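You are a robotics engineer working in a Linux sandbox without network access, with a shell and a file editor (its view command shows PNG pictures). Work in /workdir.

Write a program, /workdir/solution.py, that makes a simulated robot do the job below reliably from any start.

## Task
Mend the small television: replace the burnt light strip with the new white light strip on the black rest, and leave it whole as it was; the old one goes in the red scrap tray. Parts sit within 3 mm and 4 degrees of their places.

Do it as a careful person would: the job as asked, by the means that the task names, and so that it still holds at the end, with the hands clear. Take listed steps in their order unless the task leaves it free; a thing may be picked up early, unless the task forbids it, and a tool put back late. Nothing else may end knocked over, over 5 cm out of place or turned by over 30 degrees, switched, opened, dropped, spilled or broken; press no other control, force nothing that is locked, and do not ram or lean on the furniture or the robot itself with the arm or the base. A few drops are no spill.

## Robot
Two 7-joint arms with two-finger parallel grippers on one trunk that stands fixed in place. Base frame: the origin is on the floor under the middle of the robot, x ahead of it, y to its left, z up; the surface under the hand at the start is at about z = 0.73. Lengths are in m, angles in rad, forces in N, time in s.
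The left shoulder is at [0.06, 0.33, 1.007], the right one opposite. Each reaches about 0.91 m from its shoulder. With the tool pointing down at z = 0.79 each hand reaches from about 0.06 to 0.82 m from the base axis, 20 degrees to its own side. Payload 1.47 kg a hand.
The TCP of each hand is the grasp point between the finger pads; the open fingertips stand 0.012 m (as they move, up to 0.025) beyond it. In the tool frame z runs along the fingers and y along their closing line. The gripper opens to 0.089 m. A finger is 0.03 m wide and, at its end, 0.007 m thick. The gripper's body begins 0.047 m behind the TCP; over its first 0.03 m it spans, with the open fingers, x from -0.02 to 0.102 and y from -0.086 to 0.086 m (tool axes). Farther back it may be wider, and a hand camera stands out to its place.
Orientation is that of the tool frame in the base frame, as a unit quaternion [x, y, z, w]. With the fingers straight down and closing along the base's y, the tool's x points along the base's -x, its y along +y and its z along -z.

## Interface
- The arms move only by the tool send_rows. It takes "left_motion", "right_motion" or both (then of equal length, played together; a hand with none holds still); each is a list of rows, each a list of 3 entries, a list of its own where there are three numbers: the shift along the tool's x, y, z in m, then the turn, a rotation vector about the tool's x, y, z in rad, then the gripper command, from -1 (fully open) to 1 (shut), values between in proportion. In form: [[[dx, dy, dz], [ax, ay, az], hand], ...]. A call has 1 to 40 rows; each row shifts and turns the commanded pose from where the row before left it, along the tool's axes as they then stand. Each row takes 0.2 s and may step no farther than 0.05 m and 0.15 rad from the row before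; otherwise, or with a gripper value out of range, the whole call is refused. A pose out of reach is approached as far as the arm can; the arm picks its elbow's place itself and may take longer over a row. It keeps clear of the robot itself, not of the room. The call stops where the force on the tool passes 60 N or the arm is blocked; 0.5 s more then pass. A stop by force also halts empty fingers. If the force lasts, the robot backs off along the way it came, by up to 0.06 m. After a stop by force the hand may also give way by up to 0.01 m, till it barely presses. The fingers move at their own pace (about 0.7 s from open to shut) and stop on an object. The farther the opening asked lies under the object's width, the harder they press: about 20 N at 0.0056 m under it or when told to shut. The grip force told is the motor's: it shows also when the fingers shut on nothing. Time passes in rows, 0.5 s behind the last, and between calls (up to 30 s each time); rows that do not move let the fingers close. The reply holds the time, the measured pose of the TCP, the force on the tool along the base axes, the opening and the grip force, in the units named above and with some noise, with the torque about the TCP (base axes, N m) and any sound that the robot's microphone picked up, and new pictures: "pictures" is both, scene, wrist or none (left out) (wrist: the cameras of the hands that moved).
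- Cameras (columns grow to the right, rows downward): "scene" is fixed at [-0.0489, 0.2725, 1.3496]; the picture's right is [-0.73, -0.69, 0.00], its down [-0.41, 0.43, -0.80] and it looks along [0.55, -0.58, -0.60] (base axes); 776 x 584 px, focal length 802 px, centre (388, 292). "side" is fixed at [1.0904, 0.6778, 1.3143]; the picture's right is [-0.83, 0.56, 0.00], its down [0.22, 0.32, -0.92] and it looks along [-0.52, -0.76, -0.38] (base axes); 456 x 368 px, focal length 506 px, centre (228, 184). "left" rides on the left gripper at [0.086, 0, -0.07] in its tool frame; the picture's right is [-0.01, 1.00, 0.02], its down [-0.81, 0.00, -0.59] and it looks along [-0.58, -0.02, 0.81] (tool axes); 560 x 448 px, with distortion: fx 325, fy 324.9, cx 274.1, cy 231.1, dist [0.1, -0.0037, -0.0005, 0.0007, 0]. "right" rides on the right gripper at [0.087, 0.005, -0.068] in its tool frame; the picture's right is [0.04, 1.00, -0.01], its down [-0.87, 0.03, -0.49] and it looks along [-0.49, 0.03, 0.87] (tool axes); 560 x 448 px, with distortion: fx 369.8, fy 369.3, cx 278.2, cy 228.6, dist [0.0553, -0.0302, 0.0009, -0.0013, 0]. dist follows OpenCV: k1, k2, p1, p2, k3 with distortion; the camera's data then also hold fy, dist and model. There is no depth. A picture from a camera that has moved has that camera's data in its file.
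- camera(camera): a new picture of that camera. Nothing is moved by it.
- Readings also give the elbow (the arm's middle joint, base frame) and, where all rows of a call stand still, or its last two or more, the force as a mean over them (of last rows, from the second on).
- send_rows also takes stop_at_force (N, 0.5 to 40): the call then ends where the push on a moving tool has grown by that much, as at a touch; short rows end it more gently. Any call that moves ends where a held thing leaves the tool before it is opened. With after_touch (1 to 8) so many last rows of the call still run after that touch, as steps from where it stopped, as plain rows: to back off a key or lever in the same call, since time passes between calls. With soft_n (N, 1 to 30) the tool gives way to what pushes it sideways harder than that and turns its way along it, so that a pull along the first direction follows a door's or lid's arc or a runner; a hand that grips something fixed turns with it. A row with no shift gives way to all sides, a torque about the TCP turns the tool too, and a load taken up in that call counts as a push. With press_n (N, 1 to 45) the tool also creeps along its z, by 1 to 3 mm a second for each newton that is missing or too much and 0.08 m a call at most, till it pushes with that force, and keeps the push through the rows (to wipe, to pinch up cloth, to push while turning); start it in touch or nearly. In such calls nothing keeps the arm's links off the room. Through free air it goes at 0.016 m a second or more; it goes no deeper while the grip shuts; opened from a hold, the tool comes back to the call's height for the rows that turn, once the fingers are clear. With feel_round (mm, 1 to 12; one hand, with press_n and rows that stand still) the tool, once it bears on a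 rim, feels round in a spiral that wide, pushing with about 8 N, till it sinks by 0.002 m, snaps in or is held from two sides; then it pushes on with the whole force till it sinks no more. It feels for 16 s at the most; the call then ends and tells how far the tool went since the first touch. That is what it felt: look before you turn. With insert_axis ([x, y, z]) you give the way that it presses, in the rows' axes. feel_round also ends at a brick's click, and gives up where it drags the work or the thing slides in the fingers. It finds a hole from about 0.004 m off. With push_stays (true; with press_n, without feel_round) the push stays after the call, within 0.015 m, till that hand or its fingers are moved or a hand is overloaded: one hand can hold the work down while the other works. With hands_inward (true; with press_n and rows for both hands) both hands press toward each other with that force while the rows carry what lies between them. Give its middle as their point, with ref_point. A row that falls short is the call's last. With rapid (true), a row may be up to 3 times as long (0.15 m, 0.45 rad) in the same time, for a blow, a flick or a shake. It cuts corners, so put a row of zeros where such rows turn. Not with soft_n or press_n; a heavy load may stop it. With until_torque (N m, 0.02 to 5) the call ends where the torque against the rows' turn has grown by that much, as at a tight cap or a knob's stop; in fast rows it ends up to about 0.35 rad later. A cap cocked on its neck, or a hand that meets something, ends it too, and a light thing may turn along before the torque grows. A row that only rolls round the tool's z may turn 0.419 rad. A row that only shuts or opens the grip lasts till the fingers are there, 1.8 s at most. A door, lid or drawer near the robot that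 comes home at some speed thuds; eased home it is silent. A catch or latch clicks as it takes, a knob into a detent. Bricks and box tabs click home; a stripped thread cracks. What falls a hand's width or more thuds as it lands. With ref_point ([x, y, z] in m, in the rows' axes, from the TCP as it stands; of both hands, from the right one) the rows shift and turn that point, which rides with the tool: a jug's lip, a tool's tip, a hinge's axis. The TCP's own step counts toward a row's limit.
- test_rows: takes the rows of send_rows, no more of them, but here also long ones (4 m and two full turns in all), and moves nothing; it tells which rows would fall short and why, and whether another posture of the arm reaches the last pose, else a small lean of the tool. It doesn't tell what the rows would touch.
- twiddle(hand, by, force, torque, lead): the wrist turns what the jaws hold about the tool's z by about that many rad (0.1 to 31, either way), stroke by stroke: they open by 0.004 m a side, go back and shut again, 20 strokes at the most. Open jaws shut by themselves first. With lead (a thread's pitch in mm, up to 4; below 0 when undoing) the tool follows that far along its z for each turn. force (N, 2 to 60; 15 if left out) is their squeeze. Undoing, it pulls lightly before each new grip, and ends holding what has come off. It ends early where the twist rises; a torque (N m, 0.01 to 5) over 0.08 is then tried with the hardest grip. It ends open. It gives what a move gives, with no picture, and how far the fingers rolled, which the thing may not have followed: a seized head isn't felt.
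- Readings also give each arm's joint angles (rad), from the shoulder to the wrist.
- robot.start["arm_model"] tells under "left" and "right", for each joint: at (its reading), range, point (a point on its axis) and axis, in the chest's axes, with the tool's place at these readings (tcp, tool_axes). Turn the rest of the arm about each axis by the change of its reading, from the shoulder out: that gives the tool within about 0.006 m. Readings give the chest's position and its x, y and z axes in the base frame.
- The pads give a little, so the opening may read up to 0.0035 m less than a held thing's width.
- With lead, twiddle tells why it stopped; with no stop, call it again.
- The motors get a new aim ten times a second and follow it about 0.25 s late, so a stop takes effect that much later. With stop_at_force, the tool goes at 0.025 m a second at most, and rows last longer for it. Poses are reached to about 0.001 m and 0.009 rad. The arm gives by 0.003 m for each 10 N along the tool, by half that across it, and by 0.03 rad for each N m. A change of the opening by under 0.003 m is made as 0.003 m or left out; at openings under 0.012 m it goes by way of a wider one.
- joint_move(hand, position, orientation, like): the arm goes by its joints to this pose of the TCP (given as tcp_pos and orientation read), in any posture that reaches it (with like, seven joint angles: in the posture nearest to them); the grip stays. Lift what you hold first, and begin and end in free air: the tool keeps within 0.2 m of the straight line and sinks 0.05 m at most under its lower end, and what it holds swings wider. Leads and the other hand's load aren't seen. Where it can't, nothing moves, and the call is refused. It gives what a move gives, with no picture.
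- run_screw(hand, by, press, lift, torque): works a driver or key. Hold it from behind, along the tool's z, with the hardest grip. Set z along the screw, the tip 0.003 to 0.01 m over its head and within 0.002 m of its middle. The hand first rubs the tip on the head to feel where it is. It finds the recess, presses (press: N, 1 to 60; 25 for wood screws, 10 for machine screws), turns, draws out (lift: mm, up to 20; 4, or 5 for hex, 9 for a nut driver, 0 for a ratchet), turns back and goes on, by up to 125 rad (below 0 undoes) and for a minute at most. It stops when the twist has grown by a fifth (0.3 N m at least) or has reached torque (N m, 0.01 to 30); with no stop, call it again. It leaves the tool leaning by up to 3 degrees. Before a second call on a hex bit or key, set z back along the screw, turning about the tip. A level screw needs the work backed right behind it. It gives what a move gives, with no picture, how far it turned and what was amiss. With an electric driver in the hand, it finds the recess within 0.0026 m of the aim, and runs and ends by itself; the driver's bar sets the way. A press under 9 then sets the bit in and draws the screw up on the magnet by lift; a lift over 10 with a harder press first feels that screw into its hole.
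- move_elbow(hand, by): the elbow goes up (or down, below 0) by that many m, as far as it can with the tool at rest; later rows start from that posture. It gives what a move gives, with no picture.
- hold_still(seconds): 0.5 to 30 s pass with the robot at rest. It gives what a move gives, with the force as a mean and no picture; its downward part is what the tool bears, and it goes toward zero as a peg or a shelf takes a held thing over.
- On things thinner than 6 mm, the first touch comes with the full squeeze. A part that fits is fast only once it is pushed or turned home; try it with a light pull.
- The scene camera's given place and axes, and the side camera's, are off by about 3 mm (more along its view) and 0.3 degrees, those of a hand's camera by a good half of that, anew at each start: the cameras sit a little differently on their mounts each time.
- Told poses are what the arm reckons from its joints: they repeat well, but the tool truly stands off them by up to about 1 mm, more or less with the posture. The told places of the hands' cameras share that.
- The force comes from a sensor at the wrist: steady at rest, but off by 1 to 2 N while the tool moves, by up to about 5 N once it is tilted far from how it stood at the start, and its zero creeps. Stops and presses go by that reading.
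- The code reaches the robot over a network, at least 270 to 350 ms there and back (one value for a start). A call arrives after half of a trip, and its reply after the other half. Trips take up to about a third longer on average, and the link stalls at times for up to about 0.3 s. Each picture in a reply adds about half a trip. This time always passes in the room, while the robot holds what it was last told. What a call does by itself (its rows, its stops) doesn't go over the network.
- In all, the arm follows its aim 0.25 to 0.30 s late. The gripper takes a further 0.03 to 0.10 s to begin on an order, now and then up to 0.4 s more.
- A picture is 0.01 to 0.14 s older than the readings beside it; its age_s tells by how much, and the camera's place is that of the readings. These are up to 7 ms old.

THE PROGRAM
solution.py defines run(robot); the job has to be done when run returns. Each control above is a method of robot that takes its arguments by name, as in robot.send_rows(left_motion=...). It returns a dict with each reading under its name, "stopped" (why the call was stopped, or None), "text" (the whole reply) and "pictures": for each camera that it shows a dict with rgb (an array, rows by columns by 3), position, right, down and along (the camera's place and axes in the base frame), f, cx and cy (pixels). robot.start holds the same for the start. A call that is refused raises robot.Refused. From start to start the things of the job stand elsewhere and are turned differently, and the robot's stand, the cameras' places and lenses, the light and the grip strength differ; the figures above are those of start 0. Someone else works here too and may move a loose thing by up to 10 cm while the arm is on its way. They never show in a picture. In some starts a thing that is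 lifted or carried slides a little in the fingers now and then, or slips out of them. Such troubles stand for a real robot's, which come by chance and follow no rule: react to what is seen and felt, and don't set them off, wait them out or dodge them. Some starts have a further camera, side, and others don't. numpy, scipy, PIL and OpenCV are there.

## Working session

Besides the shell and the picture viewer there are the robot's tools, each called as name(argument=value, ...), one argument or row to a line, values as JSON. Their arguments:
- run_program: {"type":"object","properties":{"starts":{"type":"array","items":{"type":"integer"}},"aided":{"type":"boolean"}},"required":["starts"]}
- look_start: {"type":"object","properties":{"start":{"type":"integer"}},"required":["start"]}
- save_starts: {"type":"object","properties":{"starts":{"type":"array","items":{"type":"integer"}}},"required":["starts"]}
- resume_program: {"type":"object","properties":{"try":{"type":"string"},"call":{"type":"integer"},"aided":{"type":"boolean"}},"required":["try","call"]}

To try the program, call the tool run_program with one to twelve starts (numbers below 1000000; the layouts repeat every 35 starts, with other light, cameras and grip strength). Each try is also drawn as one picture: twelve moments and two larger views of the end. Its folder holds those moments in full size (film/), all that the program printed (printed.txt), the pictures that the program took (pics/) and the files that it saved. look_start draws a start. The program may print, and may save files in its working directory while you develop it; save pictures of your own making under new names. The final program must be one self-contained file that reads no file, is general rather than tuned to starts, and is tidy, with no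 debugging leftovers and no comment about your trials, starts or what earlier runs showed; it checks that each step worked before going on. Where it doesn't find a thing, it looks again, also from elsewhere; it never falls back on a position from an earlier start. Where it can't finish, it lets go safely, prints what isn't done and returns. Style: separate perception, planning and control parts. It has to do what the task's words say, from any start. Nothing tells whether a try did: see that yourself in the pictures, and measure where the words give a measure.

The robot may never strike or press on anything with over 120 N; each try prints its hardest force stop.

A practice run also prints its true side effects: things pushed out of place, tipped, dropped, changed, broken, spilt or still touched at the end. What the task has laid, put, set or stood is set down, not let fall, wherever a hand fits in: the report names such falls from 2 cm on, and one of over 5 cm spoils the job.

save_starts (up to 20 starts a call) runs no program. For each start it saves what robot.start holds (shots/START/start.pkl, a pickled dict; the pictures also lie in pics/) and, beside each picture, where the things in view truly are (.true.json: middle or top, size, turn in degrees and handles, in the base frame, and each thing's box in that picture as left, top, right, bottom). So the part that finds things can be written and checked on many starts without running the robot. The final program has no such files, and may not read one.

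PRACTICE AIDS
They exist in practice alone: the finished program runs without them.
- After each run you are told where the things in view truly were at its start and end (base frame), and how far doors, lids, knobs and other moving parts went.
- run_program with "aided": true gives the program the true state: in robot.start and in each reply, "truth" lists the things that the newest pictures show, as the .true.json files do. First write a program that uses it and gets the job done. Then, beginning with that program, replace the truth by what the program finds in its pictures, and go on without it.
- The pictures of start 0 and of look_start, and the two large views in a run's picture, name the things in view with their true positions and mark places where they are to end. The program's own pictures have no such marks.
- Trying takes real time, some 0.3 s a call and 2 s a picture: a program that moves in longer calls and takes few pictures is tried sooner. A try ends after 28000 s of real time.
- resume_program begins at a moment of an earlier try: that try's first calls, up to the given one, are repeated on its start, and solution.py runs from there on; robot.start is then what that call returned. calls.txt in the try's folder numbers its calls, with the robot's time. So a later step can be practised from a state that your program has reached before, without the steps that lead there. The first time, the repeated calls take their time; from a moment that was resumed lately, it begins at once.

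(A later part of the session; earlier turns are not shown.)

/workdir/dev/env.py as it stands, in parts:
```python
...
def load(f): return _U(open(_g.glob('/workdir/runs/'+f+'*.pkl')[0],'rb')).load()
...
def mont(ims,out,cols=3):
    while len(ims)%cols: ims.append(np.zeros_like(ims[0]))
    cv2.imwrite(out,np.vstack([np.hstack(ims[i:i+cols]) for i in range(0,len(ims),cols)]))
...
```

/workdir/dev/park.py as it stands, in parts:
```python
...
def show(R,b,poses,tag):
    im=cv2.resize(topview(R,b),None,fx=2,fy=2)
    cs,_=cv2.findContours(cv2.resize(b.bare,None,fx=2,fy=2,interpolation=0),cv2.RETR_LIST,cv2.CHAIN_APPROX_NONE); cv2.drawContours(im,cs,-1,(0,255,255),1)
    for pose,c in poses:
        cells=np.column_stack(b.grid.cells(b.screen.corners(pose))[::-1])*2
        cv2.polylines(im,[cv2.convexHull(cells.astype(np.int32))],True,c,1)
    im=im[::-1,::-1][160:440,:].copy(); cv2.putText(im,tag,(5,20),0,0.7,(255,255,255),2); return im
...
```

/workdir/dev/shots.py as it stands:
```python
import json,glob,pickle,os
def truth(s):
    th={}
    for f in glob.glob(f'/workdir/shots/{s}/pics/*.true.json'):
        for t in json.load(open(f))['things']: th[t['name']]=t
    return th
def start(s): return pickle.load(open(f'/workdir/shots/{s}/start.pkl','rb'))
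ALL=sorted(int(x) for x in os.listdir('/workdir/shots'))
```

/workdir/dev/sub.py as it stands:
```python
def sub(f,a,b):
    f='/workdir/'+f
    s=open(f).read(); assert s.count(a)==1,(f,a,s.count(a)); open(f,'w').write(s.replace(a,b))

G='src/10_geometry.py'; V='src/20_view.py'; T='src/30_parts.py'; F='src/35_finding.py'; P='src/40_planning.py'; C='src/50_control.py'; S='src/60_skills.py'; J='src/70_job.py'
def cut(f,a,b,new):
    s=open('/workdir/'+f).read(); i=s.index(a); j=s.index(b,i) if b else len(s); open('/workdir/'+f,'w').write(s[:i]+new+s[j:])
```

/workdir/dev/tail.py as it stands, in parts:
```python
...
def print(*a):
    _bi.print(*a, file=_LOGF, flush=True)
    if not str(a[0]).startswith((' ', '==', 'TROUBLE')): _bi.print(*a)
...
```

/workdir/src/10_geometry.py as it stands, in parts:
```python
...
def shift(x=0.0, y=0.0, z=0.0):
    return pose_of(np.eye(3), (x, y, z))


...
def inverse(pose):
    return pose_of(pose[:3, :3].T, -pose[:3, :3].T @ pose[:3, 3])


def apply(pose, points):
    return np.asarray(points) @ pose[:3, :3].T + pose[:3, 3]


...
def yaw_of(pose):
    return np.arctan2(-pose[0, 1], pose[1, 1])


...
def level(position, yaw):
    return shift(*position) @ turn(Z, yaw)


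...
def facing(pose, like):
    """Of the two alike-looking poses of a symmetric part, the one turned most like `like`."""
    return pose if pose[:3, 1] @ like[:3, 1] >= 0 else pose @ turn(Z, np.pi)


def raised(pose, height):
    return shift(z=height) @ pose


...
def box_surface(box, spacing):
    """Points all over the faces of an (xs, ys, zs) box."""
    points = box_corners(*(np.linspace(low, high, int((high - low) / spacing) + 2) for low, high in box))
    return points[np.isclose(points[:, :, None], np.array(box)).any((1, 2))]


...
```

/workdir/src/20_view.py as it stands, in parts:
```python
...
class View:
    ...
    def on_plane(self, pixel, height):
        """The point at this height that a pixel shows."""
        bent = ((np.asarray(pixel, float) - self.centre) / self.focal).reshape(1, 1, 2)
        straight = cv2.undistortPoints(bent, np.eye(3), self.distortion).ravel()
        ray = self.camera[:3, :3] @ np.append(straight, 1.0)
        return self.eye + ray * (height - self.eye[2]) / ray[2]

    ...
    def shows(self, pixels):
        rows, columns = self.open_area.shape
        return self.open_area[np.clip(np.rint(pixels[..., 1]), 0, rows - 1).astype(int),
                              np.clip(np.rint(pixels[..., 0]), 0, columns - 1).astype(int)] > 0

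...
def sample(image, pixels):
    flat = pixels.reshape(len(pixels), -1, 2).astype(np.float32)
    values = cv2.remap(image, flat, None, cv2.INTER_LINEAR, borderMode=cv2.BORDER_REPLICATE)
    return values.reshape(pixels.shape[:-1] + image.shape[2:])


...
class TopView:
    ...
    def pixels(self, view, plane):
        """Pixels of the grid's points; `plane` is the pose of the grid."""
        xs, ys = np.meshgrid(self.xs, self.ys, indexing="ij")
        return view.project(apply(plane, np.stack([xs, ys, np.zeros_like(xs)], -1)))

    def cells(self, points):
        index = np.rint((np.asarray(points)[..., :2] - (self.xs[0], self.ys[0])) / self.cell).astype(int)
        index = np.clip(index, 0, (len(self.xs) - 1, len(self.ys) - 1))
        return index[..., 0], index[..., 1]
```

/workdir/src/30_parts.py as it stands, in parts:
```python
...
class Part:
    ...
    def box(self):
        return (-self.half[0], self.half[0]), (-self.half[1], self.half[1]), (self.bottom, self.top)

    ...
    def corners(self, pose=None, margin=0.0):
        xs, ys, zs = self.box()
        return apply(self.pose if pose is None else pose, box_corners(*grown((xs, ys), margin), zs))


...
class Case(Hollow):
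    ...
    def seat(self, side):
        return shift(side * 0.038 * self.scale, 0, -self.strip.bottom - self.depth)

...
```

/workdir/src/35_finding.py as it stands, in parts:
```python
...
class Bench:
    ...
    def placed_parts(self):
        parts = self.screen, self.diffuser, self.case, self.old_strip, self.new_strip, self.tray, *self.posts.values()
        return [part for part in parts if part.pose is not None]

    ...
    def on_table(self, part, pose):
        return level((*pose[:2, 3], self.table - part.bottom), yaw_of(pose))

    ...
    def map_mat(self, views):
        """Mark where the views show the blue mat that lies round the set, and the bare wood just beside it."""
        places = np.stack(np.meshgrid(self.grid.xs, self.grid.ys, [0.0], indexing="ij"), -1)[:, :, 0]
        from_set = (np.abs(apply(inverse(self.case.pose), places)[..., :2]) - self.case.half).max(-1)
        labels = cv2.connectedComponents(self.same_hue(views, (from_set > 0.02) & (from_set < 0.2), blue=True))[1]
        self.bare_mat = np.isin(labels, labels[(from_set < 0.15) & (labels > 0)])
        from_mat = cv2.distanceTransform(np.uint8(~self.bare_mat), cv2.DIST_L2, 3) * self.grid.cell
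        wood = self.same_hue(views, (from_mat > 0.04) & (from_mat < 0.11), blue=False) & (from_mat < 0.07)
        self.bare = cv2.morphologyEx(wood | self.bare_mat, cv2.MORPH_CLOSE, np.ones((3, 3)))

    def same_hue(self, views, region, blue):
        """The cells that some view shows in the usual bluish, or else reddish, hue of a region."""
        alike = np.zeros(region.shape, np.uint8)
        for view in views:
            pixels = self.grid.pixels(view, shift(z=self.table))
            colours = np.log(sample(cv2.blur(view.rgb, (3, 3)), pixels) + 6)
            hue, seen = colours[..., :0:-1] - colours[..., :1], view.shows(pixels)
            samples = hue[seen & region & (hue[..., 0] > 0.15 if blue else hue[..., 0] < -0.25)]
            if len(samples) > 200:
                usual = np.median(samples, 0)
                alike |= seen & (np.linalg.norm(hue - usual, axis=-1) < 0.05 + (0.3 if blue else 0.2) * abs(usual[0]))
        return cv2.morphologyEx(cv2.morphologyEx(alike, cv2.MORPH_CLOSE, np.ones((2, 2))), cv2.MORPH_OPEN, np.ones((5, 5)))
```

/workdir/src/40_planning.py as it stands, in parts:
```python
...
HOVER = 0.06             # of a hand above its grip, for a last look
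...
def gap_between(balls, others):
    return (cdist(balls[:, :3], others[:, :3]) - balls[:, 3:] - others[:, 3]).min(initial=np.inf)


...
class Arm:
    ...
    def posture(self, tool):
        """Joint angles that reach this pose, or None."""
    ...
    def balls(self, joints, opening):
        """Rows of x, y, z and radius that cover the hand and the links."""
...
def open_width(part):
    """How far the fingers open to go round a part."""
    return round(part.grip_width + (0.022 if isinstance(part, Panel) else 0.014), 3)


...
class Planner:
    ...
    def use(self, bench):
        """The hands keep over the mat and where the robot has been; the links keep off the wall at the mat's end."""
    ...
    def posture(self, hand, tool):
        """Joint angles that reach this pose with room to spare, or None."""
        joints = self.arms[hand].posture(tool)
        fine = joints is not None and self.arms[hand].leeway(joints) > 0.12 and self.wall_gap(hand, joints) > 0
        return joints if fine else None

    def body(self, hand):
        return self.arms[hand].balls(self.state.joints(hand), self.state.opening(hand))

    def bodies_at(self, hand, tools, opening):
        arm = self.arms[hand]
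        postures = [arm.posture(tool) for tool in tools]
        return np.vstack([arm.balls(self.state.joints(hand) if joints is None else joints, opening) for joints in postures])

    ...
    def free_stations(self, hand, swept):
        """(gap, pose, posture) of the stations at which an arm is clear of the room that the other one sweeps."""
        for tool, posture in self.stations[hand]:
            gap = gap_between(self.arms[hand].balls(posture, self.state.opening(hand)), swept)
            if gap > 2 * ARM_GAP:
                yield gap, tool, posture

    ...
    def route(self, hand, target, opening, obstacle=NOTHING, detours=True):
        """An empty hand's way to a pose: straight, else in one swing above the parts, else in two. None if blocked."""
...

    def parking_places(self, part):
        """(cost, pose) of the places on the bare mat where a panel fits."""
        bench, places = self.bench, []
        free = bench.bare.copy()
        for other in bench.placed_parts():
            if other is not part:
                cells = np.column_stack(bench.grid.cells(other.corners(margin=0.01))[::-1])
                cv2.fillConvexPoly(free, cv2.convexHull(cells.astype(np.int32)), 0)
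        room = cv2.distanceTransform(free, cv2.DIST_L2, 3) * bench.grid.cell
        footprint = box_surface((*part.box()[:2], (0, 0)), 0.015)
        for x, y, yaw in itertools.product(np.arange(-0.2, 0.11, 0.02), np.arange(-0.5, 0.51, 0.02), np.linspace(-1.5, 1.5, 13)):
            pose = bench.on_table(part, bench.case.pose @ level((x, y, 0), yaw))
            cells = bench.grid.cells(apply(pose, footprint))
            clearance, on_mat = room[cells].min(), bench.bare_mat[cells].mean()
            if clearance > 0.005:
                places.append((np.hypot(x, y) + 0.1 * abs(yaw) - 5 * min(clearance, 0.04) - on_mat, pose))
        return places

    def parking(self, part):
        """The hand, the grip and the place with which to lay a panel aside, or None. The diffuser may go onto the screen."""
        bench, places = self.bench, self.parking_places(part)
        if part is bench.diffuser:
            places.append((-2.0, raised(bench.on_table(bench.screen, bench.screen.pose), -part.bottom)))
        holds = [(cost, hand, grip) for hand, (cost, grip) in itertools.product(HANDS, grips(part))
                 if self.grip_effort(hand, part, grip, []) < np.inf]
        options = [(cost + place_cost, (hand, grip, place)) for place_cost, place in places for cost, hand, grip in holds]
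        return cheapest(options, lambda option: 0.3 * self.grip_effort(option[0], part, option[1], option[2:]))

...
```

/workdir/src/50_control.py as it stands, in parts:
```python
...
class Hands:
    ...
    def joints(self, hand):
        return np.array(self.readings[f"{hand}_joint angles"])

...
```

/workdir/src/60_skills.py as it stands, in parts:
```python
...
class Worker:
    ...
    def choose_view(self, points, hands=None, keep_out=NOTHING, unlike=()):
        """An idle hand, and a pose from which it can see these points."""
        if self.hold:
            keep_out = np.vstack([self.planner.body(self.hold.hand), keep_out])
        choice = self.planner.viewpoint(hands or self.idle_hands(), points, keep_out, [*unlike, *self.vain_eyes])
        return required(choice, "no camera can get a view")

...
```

View /tmp/m.png

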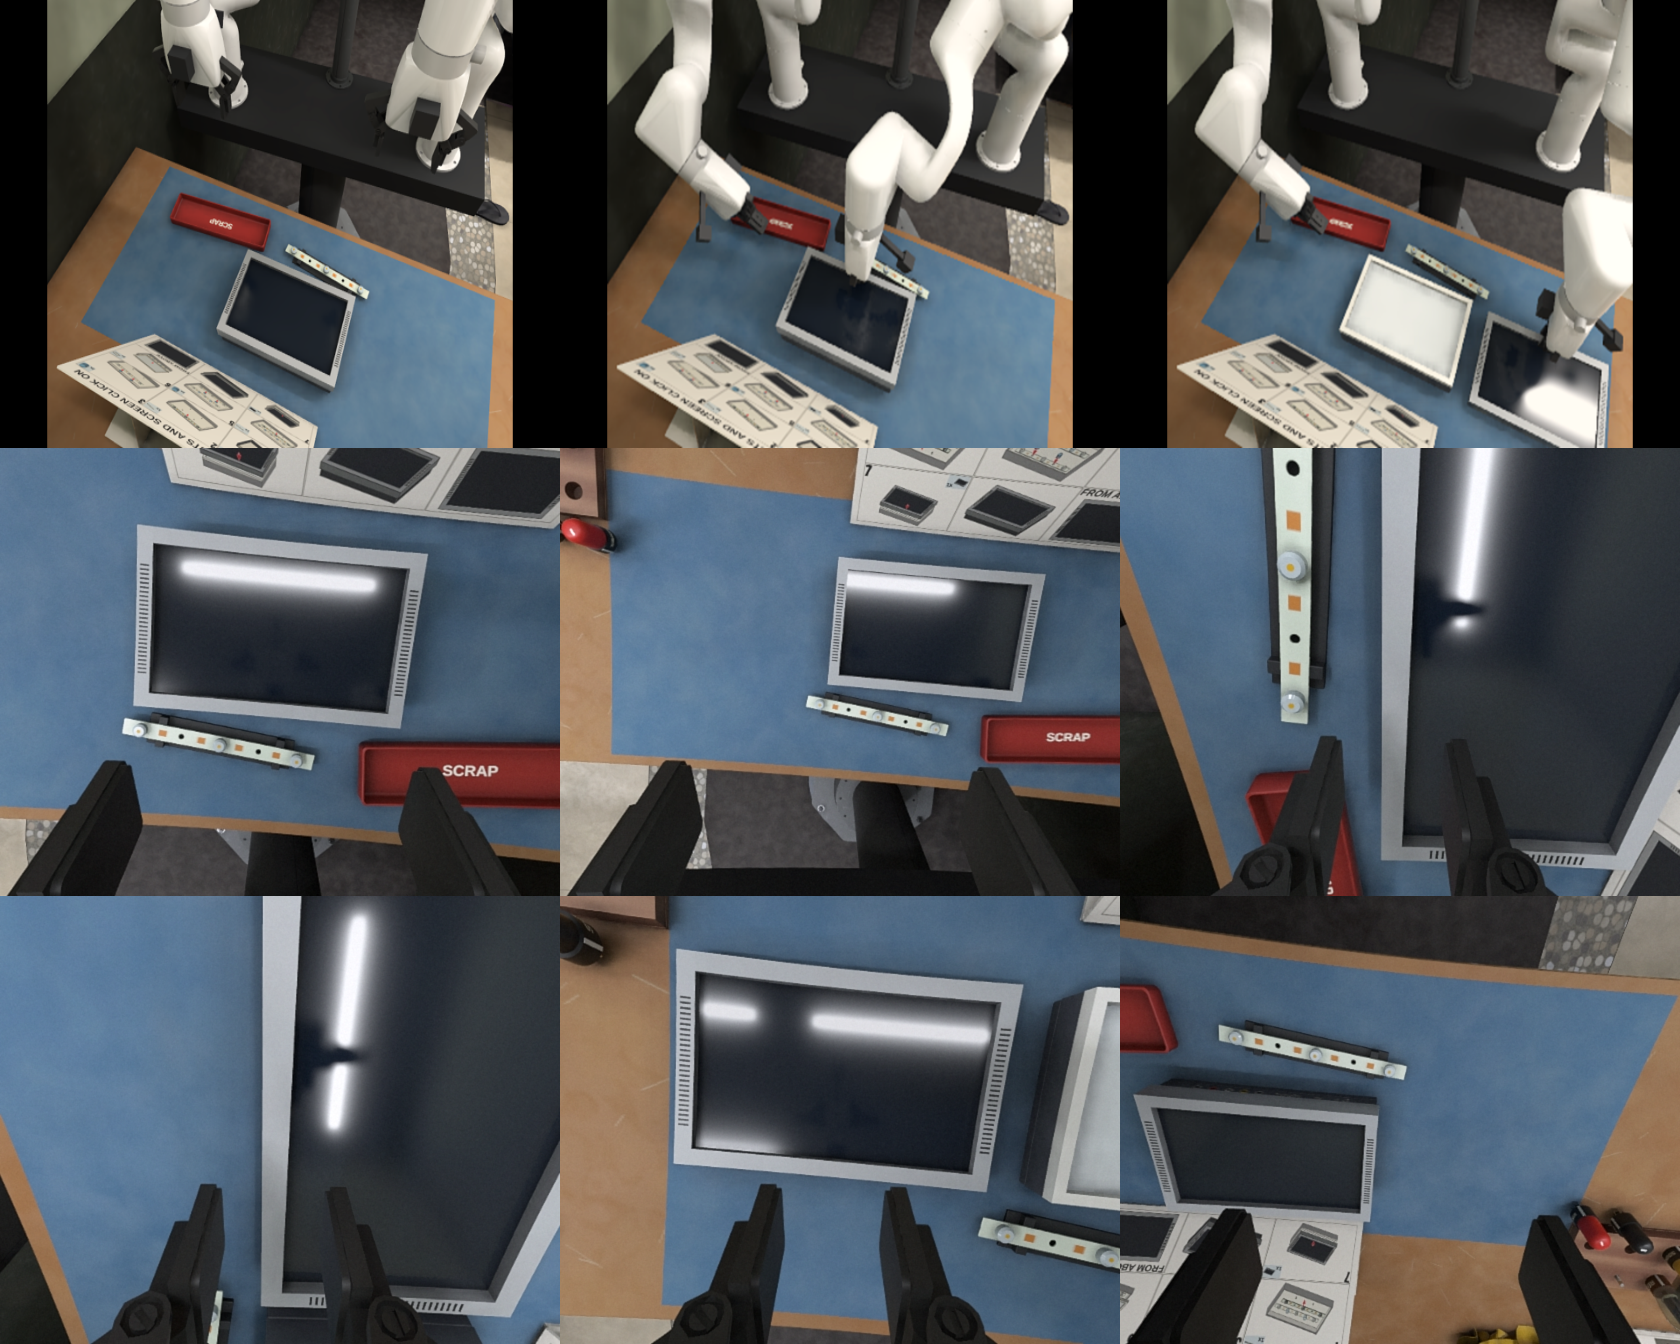

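```bash
cd /workdir && python - <<'E'
exec(open('/workdir/dev/park.py').read().split("if __name__")[0])
d=load('039_start18/v004'); v=d['view']; R=load('039_start18/state3_'); b=R.bench
for p in ((58,95),(50,104),(50,86)): print(v.on_plane(p,b.table))
print(b.screen.corners()[::2])
ims=[]
for v in R.survey:
    px=b.grid.pixels(v,shift(z=b.table)); col=sample(v.rgb,px)[:,:,::-1].astype(np.uint8)*v.shows(px)[...,None]
    im=cv2.resize(col,None,fx=6,fy=6,interpolation=cv2.INTER_CUBIC)
    places = np.stack(np.meshgrid(b.grid.xs, b.grid.ys, [0.0], indexing="ij"), -1)[:, :, 0]
    from_set = (np.abs(apply(inverse(b.case.pose), places)[..., :2]) - b.case.half).max(-1)
    m=b.same_hue([v],(from_set > 0.02) & (from_set < 0.2),True)
    for mm,c in ((m,(0,255,255)),(b.bare_mat.astype(np.uint8),(255,0,255))):
        cs,_=cv2.findContours(cv2.resize(mm,None,fx=6,fy=6,interpolation=0),cv2.RETR_LIST,cv2.CHAIN_APPROX_NONE); cv2.drawContours(im,cs,-1,c,1)
    cells=np.column_stack(b.grid.cells(b.screen.corners())[::-1])*6+3
    cv2.polylines(im,[cv2.convexHull(cells.astype(np.int32))],True,(0,255,0),1)
    i,j=b.grid.cells((0.70,0.46)); ims.append(im[6*i-180:6*i+180,6*j-180:6*j+180][::-1,::-1].copy())
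mont(ims,'/tmp/m.png',4)
E
```

```text
[0.697  0.4594 0.73  ]
[0.6846 0.471  0.73  ]
[0.7081 0.4686 0.73  ]
[[0.5197 0.2038 0.7313]
 [0.5382 0.4668 0.731 ]
 [0.6856 0.1921 0.7294]
 [0.7041 0.4551 0.7291]]
```

View /tmp/m.png

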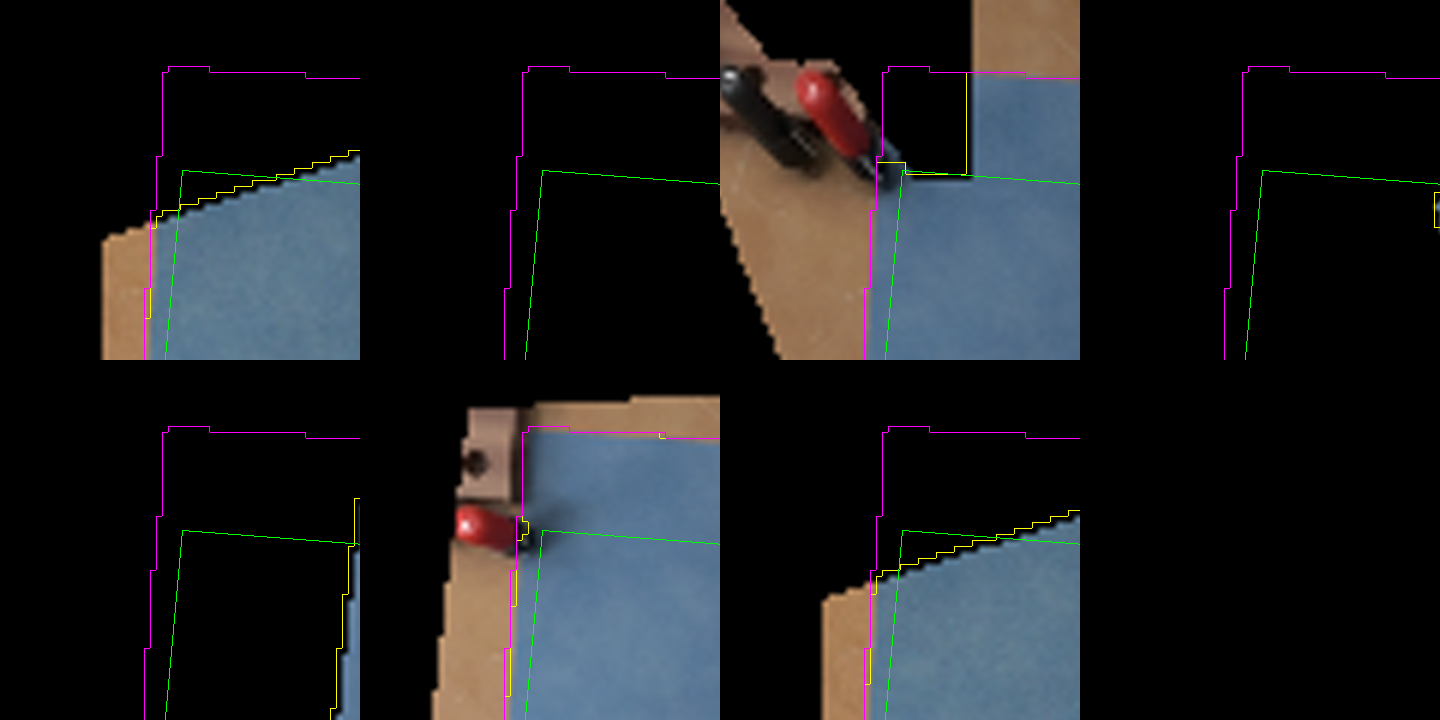

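```bash
cd /workdir && python - <<'E'
exec(open('dev/sub.py').read())
cut(F,"    def same_hue(self",None,'''    def same_colour(self, views, region, blue):
        """The cells that some view shows in the usual bluish, or else reddish, colour of a region."""
        alike = np.zeros(region.shape, np.uint8)
        for view in views:
            pixels = self.grid.pixels(view, shift(z=self.table))
            colours = np.log(sample(cv2.blur(view.rgb, (3, 3)), pixels) + 6)
            hue, lightness, seen = colours[..., :0:-1] - colours[..., :1], colours.mean(-1), view.shows(pixels)
            samples = seen & region & (hue[..., 0] > 0.15 if blue else hue[..., 0] < -0.25)
            if samples.sum() > 200:
                usual = np.median(hue[samples], 0)
                seen &= lightness > np.median(lightness[samples]) - 0.55
                alike |= seen & (np.linalg.norm(hue - usual, axis=-1) < 0.05 + (0.3 if blue else 0.2) * abs(usual[0]))
        return cv2.morphologyEx(cv2.morphologyEx(alike, cv2.MORPH_CLOSE, np.ones((2, 2))), cv2.MORPH_OPEN, np.ones((5, 5)))
''')
s=open(F).read().replace('same_hue','same_colour'); open(F,'w').write(s)
cut(P,"    def parking_places(self","    def parking(self",'''    def parking_places(self, part):
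        """(cost, pose) of the bare places where a panel fits. Other things stand close round the mat, so its edge is shunned."""
        bench, places = self.bench, []
        free = bench.bare.copy()
        for other in bench.placed_parts():
            if other is not part:
                cells = np.column_stack(bench.grid.cells(other.corners(margin=0.005))[::-1])
                cv2.fillConvexPoly(free, cv2.convexHull(cells.astype(np.int32)), 0)
        room, room_on_mat = (bench.grid.inset(area) for area in (free, bench.bare_mat))
        footprint = box_surface((*part.box()[:2], (0, 0)), 0.012)[::2]
        for x, y, yaw in itertools.product(np.arange(-0.2, 0.11, 0.025), np.arange(-0.45, 0.46, 0.01), np.linspace(-1.56, 1.56, 13)):
            pose = bench.on_table(part, bench.case.pose @ level((x, y, 0), yaw))
            cells = bench.grid.cells(apply(pose, footprint))
            if room[cells].min() > 0.008:
                merit = 4 * min(room[cells].min(), 0.04) + 15 * min(room_on_mat[cells].min(), 0.03) + bench.bare_mat[cells].mean()
                places.append((np.hypot(x, y) + 0.1 * abs(yaw) - merit, pose))
        return places

''')
sub(V,'''    def cells(self, points):''','''    def inset(self, area):
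        """How far inside an area each cell lies."""
        return cv2.distanceTransform(np.uint8(area), cv2.DIST_L2, 3) * self.cell

    def cells(self, points):''')
sub(F,"cv2.distanceTransform(np.uint8(~self.bare_mat), cv2.DIST_L2, 3) * self.grid.cell","self.grid.inset(~self.bare_mat)")
E
cat > /tmp/a.py <<'E'
exec(open('/workdir/dev/park.py').read().split("if __name__")[0])
ims=[]
for r in sys.argv[2:]:
    R=load(r+'/state2_'); b=R.bench; R.use(b,R.survey); t=time.time()
    c=R.planner.parking(b.screen)
    print(r,c and (c[0],(inverse(b.case.pose)@c[2])[:2,3],np.degrees(yaw_of(inverse(b.case.pose)@c[2])).round()),round(time.time()-t,1))
    b.bare=b.bare_mat.astype(np.uint8)
    ims.append(show(R,b,[(c[2],(0,255,0))] if c else [],r[9:]))
mont(ims,sys.argv[1],3)
E
export OMP_NUM_THREADS=1; python /tmp/a.py /tmp/m.png $(ls runs | grep ^039) & python /tmp/a.py /tmp/m2.png $(ls runs | grep ^037) 2>&1 | tail -12; wait
```

```text
039_start11 ('left', array([-0.075,  0.28 ]), np.float64(-60.0)) 2.0
039_start12 ('left', array([-0.025,  0.29 ]), np.float64(89.0)) 1.5
039_start15 ('left', array([0.05, 0.29]), np.float64(-0.0)) 1.4
039_start18 ('left', array([-0.025,  0.29 ]), np.float64(74.0)) 1.6
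039_start19 ('left', array([-0.025,  0.29 ]), np.float64(74.0)) 1.9
039_start20 ('left', array([0.  , 0.31]), np.float64(-0.0)) 3.8
039_start21 ('left', array([-0. ,  0.3]), np.float64(0.0)) 1.5
039_start22 ('left', array([0.05, 0.29]), np.float64(0.0)) 2.1
039_start23 ('right', array([-0.075,  0.27 ]), np.float64(89.0)) 1.4
039_start24 ('left', array([-0. ,  0.3]), np.float64(-0.0)) 2.2
039_start25 ('left', array([0.  , 0.32]), np.float64(74.0)) 1.5
039_start26 ('left', array([0.  , 0.29]), np.float64(-0.0)) 1.4
037_start10 ('left', array([-0.05,  0.32]), np.float64(-0.0)) 1.5
037_start11 ('left', array([-0.025,  0.29 ]), np.float64(-0.0)) 1.7
037_start12 ('left', array([-0.025,  0.29 ]), np.float64(-89.0)) 1.2
037_start13 ('left', array([-0.025,  0.25 ]), np.float64(-89.0)) 1.5
037_start14 ('right', array([ 0.  , -0.27]), np.float64(-89.0)) 2.1
037_start15 ('left', array([0.05, 0.29]), np.float64(-0.0)) 1.4
037_start16 ('left', array([0. , 0.3]), np.float64(-0.0)) 1.5
037_start17 ('left', array([0.  , 0.31]), np.float64(74.0)) 1.3
037_start5 ('left', array([-0.05,  0.3 ]), np.float64(74.0)) 1.6
037_start6 ('left', array([-0.025,  0.27 ]), np.float64(-89.0)) 5.0
037_start8 ('left', array([-0.025,  0.29 ]), np.float64(0.0)) 2.3
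037_start9 ('left', array([0.025, 0.3  ]), np.float64(74.0)) 1.1
```

View /tmp/m.png

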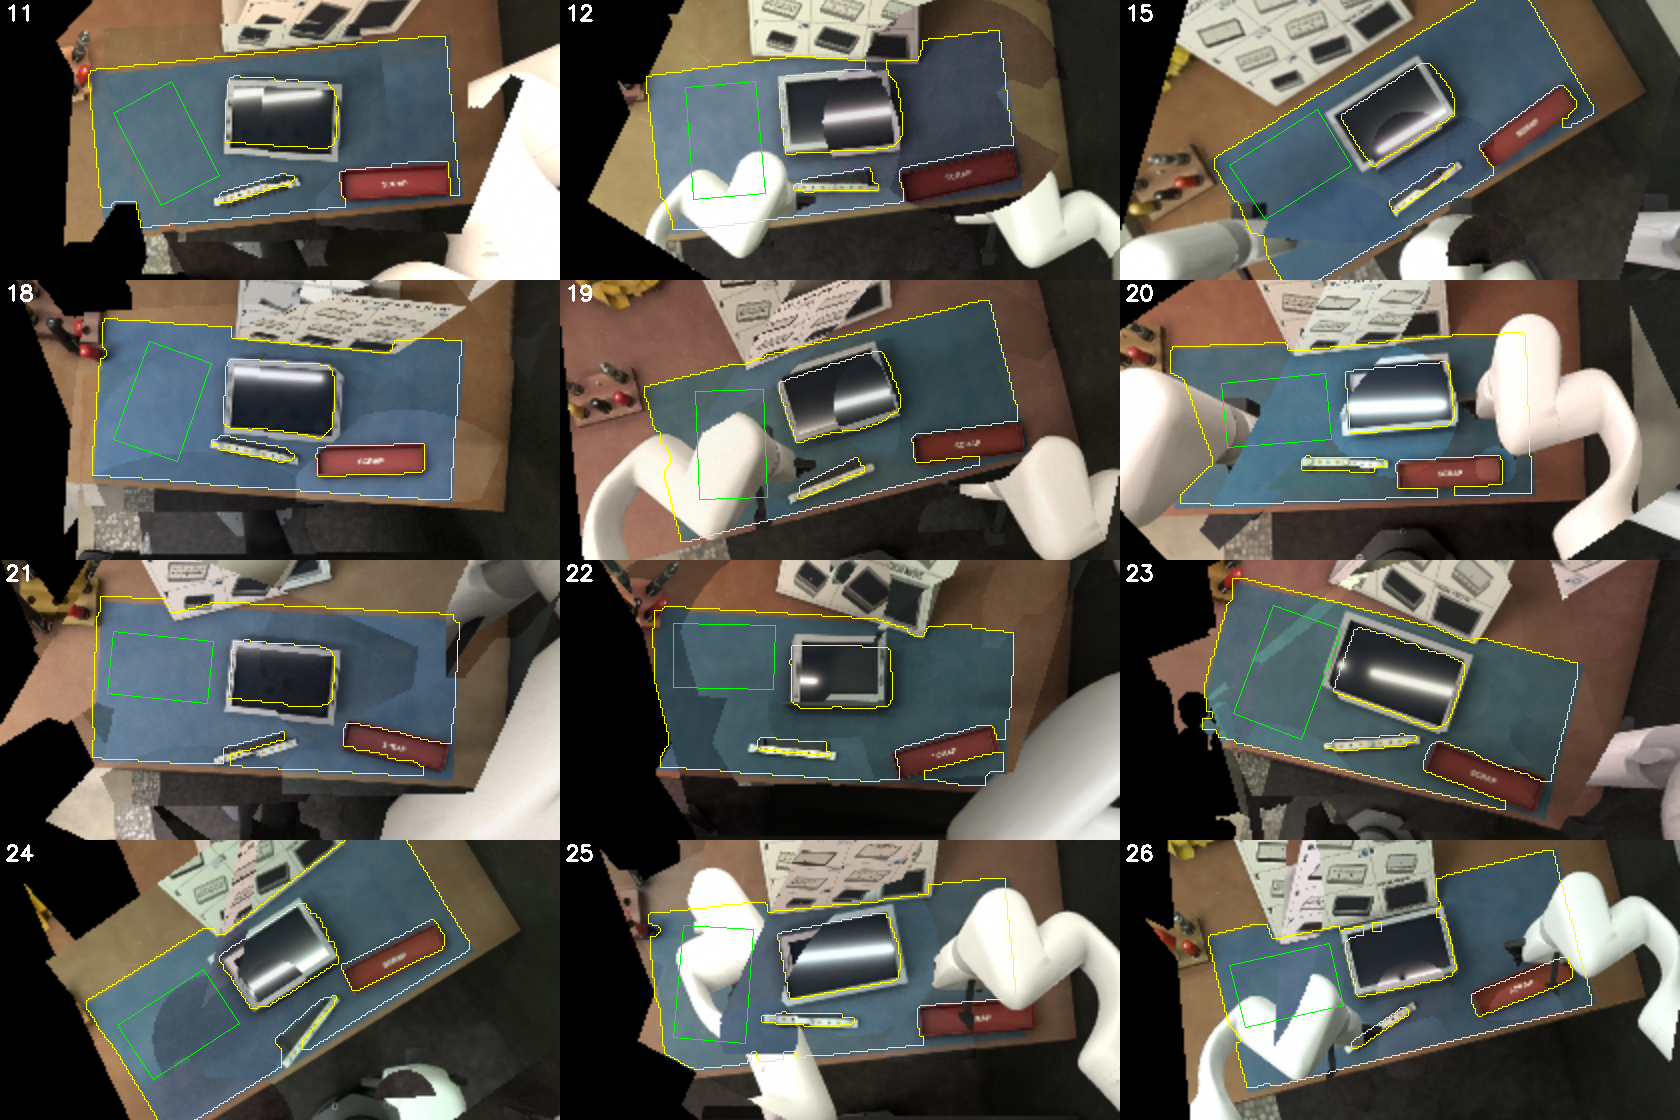

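View /tmp/m2.png

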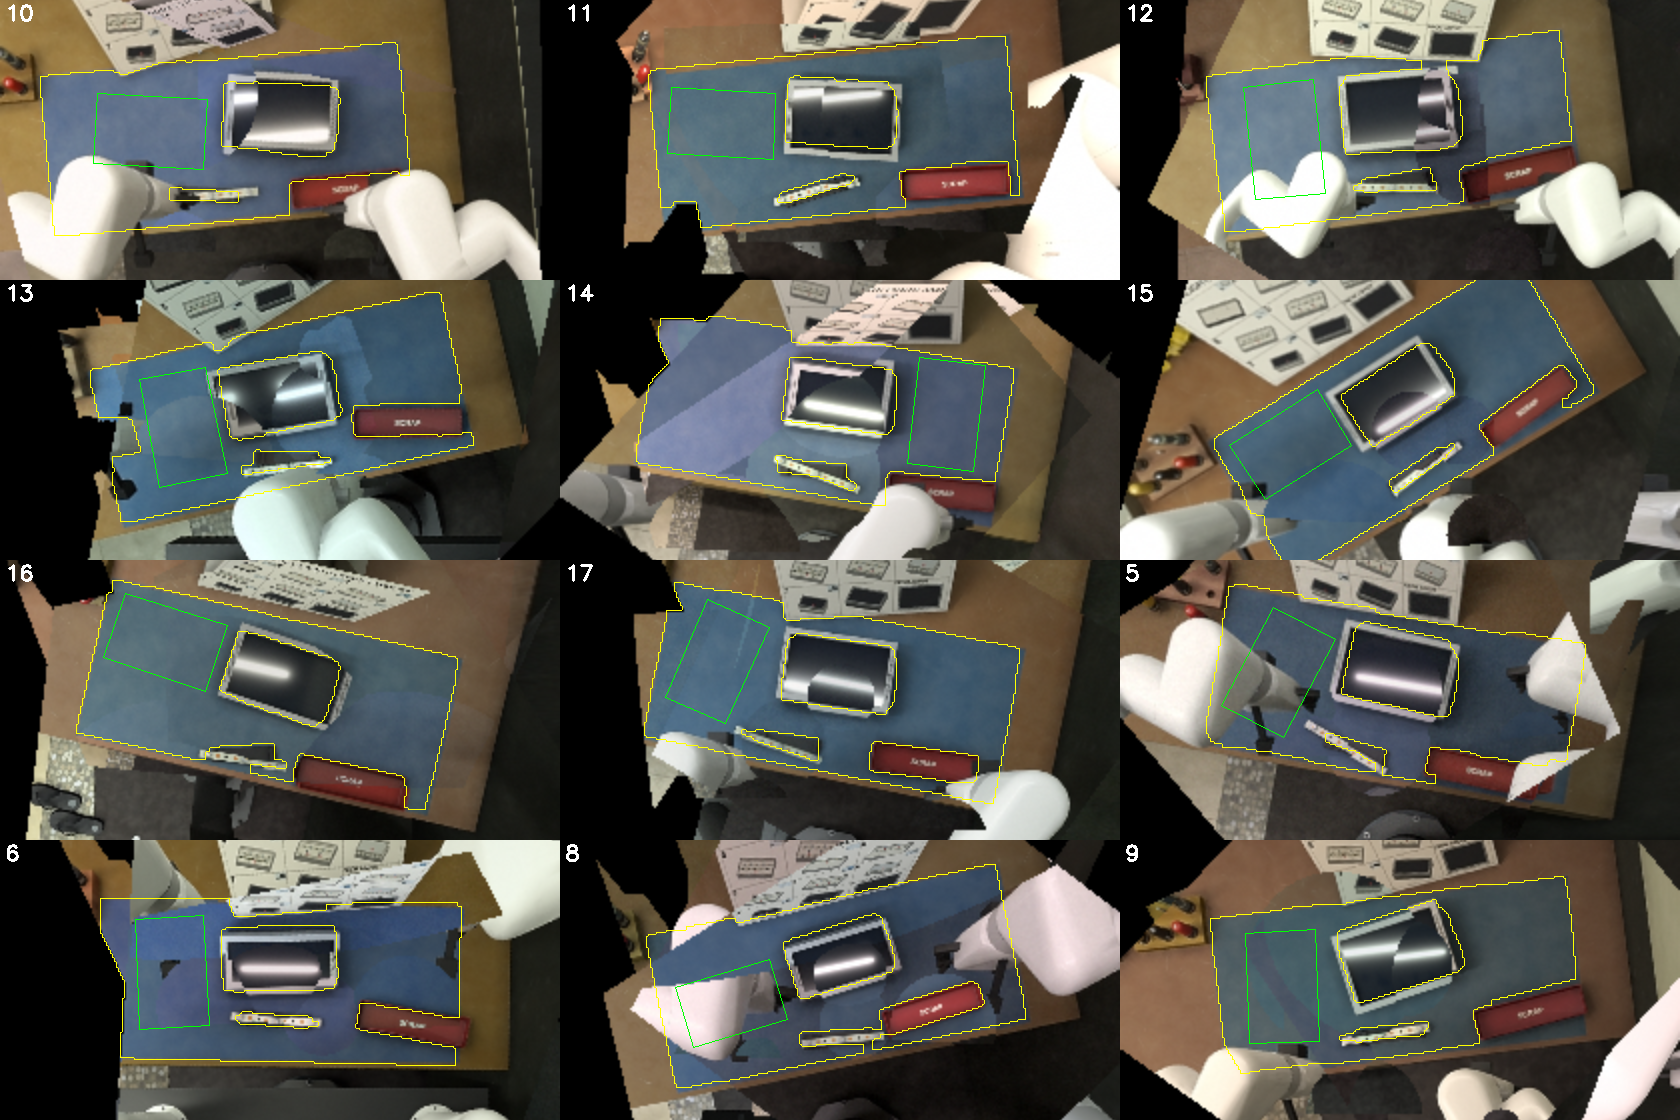

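```bash
cd /workdir
sed -n 160,183p runs/039_start15/log.txt | cut -c1-130; python - <<'E'
exec(open('/workdir/dev/env.py').read())
R=load('039_start15/state8_126'); b=R.bench; P=R.planner; H=R.hands
strip,case=b.new_strip,b.case; seat=case.seat(R.side); strip.pose=facing(strip.pose,case.pose)
hand,tool=R.choose_view(case.corners(margin=0.015)); print(hand,tool)
H.readings['right_tcp_pos']=tool[:3,3]; H.readings['right_orientation']=Rotation.from_matrix(tool[:3,:3]).as_quat(); H.readings['right_joint angles']=P.arms['right'].posture(tool); H.aims['right']=tool
print('left at',H.tool('left')[:3,3],H.joints('left'),'gap',gap_between(P.body('left'),P.body('right')))
hand,grip=P.grip(strip,case.pose@seat); print(hand,(strip.pose@grip))
room=P.bodies_at(hand,[strip.pose@grip,raised(strip.pose@grip,HOVER)],open_width(strip))
print(gap_between(room,P.body('right')),len(list(P.free_stations('right',room))),len(P.stations['right']))
T=raised(strip.pose@grip,HOVER)
print(P.route(hand,T,0.029,P.body('right')))
r=P.route(hand,T,0.029); print([s[1] for s in r.stations]); print(gap_between(r.swept,P.body('right')),[(round(g,3),t[:3,3]) for g,t,_ in P.free_stations('right',r.swept)])
print(max(gap_between(P.arms['right'].balls(q,0.),r.swept) for _,q in P.stations['right']))
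print([(round(g,3),t[:3,3]) for g,t,_ in P.free_stations('right',room)])
E
```

```text
  109 send_ l2 t243 p[0.6757, 0.1226, 0.7913] F[-0.2, 0.9, 0.1] w0.0275 q3=0.08 q7=-1.18 
  110 send_ l12 t246 p[0.6753, 0.1216, 0.7728] F[0.1, 0.6, 0.2] w0.0275 q3=0.10 q7=-1.20 
  111 send_ l2 t248 p[0.6754, 0.1216, 0.7731] F[-0.04, 0.69, 0.13] w0.0145 q3=0.10 q7=-1.20 
  112 send_ r8 t251 p[0.5399, -0.3205, 1.0893] F[0.3, 0.2, -0.2] w0.0000 q3=-0.11 q7=0.00 
  113 send_ l18 t256 p[0.6765, -0.1852, 0.7931] F[0.1, 0.5, 0.0] w0.0145 q3=-0.09 q7=-0.39 
  114 look left
     saw scrap tray [ 0.6768 -0.1856  0.7516] [36.6  0.   0. ] size 0.9732 n37 1.00 moved [0.5 0.3 0. ] ERR [-0.2  0.4  0. ] 0.6
  115 send_ l1 t258 p[0.6763, -0.185, 0.7929] F[-0.2, 0.8, -0.1] w0.0145 q3=-0.09 q7=-0.39 
  116 send_ l23 t263 p[0.6763, -0.1844, 0.7652] F[-0.5, 0.8, 0.8] w0.0145 q3=-0.08 q7=-0.40 ['touch']
     short burnt strip -0.6
  117 send_ l2 t265 p[0.6763, -0.1844, 0.7651] F[-0.17, 0.75, 0.28] w0.0292 q3=-0.08 q7=-0.40 
  118 send_ l3 t266 p[0.6753, -0.1841, 0.8245] F[0.0, 1.1, -0.3] w0.0292 q3=-0.08 q7=-0.38 
  119 look left
     saw burnt strip [ 0.6769 -0.1849  0.7359] [36.3  0.   0. ] size 0.9672 n48 1.00 moved [ 0.1  0.7 -0.3] ERR [-0.1  1.1 -0.3] 0
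  120 send_ l2 t269 p[0.6757, -0.1831, 0.8784] F[-0.1, 0.7, -0.4] w0.0292 q3=-0.09 q7=-0.36 
  121 joint l t272 p[0.7015, -0.0545, 0.876] F[-1.3, 0.3, 0.1] w0.0292 q3=-0.03 q7=1.85 
  122 joint l t274 p[0.5589, -0.2265, 0.8754] F[-1.1, 0.3, -0.4] w0.0292 q3=0.01 q7=1.86 
  123 send_ l2 t275 p[0.5589, -0.2266, 0.8362] F[-1.1, 0.4, 0.4] w0.0292 q3=-0.01 q7=1.91 
  124 look left
     saw scrap tray [ 0.6774 -0.1855  0.7516] [36.6 -0.   0. ] size 0.9678 n106 1.00 moved [0.6 0.1 0. ] ERR [0.4 0.5 0. ] 0.6
  125 send_ l2 t278 p[0.5852, -0.2172, 0.7927] F[-0.9, 0.6, 0.6] w0.0292 q3=-0.02 q7=1.88 
  126 look left
     saw burnt strip [ 0.6769 -0.1854  0.7357] [36.3 -0.3 -0.1] size 0.9672 n48 1.00 moved [ 0.  -0.5 -0.2] ERR [-0.1  0.6 -0.6] 0
== step 8 fit the new strip: call 126 t278 cpu 26
right [[ 0.8679  0.3827  0.3168  0.6471]
 [ 0.3595 -0.9239  0.1312  0.1244]
 [ 0.3429  0.     -0.9394  0.9012]
 [ 0.      0.      0.      1.    ]]
left at [ 0.5852 -0.2172  0.7927] [ 1.058  1.349 -0.021  0.656 -1.058  1.239  1.88 ] gap 0.061639018757473574
left [[ 0.6044 -0.7964  0.0226  0.5276]
 [-0.7966 -0.6045  0.0047  0.0657]
 [ 0.0099 -0.0209 -0.9997  0.7722]
 [ 0.      0.      0.      1.    ]]
-0.08581949754997395 49 69
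None
[array([ 0.5203,  0.3083,  0.    ,  1.9237, -0.0197,  0.8923, -0.3892])]
-0.10939861832376033 []
0.028457643327271007
[(np.float64(0.276), array([ 0.28  , -0.3255,  0.9504])), (np.float64(0.282), array([ 0.28  , -0.3255,  0.9504])), (np.float64(0.251), array([ 0.28  , -0.3255,  0.9504])), (np.float64(0.275), array([ 0.36  , -0.3239,  1.0704])), (np.float64(0.277), array([ 0.36  , -0.3239,  1.0704])), (np.float64(0.227), array([ 0.36  , -0.3239,  1.0704])), (np.float64(0.213), array([ 0.44  , -0.3224,  0.9104])), (np.float64(0.172), array([ 0.44  , -0.3224,  0.9104])), (np.float64(0.248), array([ 0.54  , -0.3204,  1.0904])), (np.float64(0.201), array([ 0.54  , -0.3204,  1.0904])), (np.float64(0.197), array([ 0.61  , -0.319 ,  0.9304])), (np.float64(0.142), array([ 0.61  , -0.319 ,  0.9304])), (np.float64(0.231), array([ 0.2714, -0.2688,  0.9504])), (np.float64(0.213), array([ 0.2714, -0.2688,  0.9504])), (np.float64(0.221), array([ 0.2714, -0.2688,  0.9504])), (np.float64(0.195), array([ 0.3482, -0.2465,  1.0704])), (np.float64(0.192), array([ 0.3482, -0.2465,  1.0704])), (np.float64(0.165), array([ 0.3482, -0.2465,  1.0704])), (np.float64(0.121), array([ 0.4251, -0.2243,  0.9104])), (np.float64(0.107), array([ 0.4251, -0.2243,  0.9104])), (np.float64(0.102), array([ 0.4251, -0.2243,  0.9104])), (np.float64(0.138), array([ 0.5212, -0.1965,  1.0904])), (np.float64(0.136), array([ 0.5212, -0.1965,  1.0904])), (np.float64(0.083), array([ 0.5212, -0.1965,  1.0904])), (np.float64(0.066), array([ 0.5884, -0.177 ,  0.9304])), (np.float64(0.061), array([ 0.5884, -0.177 ,  0.9304])), (np.float64(0.201), array([ 0.2484, -0.2161,  0.9504])), (np.float64(0.17), array([ 0.2484, -0.2161,  0.9504])), (np.float64(0.208), array([ 0.2484, -0.2161,  0.9504])), (np.float64(0.14), array([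 0.3168, -0.1748,  1.0704])), (np.float64(0.111), array([ 0.3168, -0.1748,  1.0704])), (np.float64(0.149), array([ 0.3168, -0.1748,  1.0704])), (np.float64(0.063), array([ 0.3853, -0.1334,  0.9104])), (np.float64(0.067), array([ 0.3853, -0.1334,  0.9104])), (np.float64(0.039), array([ 0.4709, -0.0817,  1.0904])), (np.float64(0.206), array([ 0.2125, -0.1713,  0.9504])), (np.float64(0.156), array([ 0.2125, -0.1713,  0.9504])), (np.float64(0.206), array([ 0.2125, -0.1713,  0.9504])), (np.float64(0.133), array([ 0.2679, -0.1136,  1.0704])), (np.float64(0.082), array([ 0.2679, -0.1136,  1.0704])), (np.float64(0.138), array([ 0.2679, -0.1136,  1.0704])), (np.float64(0.046), array([ 0.3234, -0.0559,  0.9104])), (np.float64(0.046), array([ 0.3234, -0.0559,  0.9104])), (np.float64(0.136), array([ 0.2049, -0.0672,  1.0704])), (np.float64(0.086), array([ 0.2049, -0.0672,  1.0704])), (np.float64(0.136), array([ 0.2049, -0.0672,  1.0704])), (np.float64(0.068), array([0.2435, 0.0029, 0.9104])), (np.float64(0.046), array([0.2435, 0.0029, 0.9104])), (np.float64(0.055), array([0.2435, 0.0029, 0.9104]))]
```

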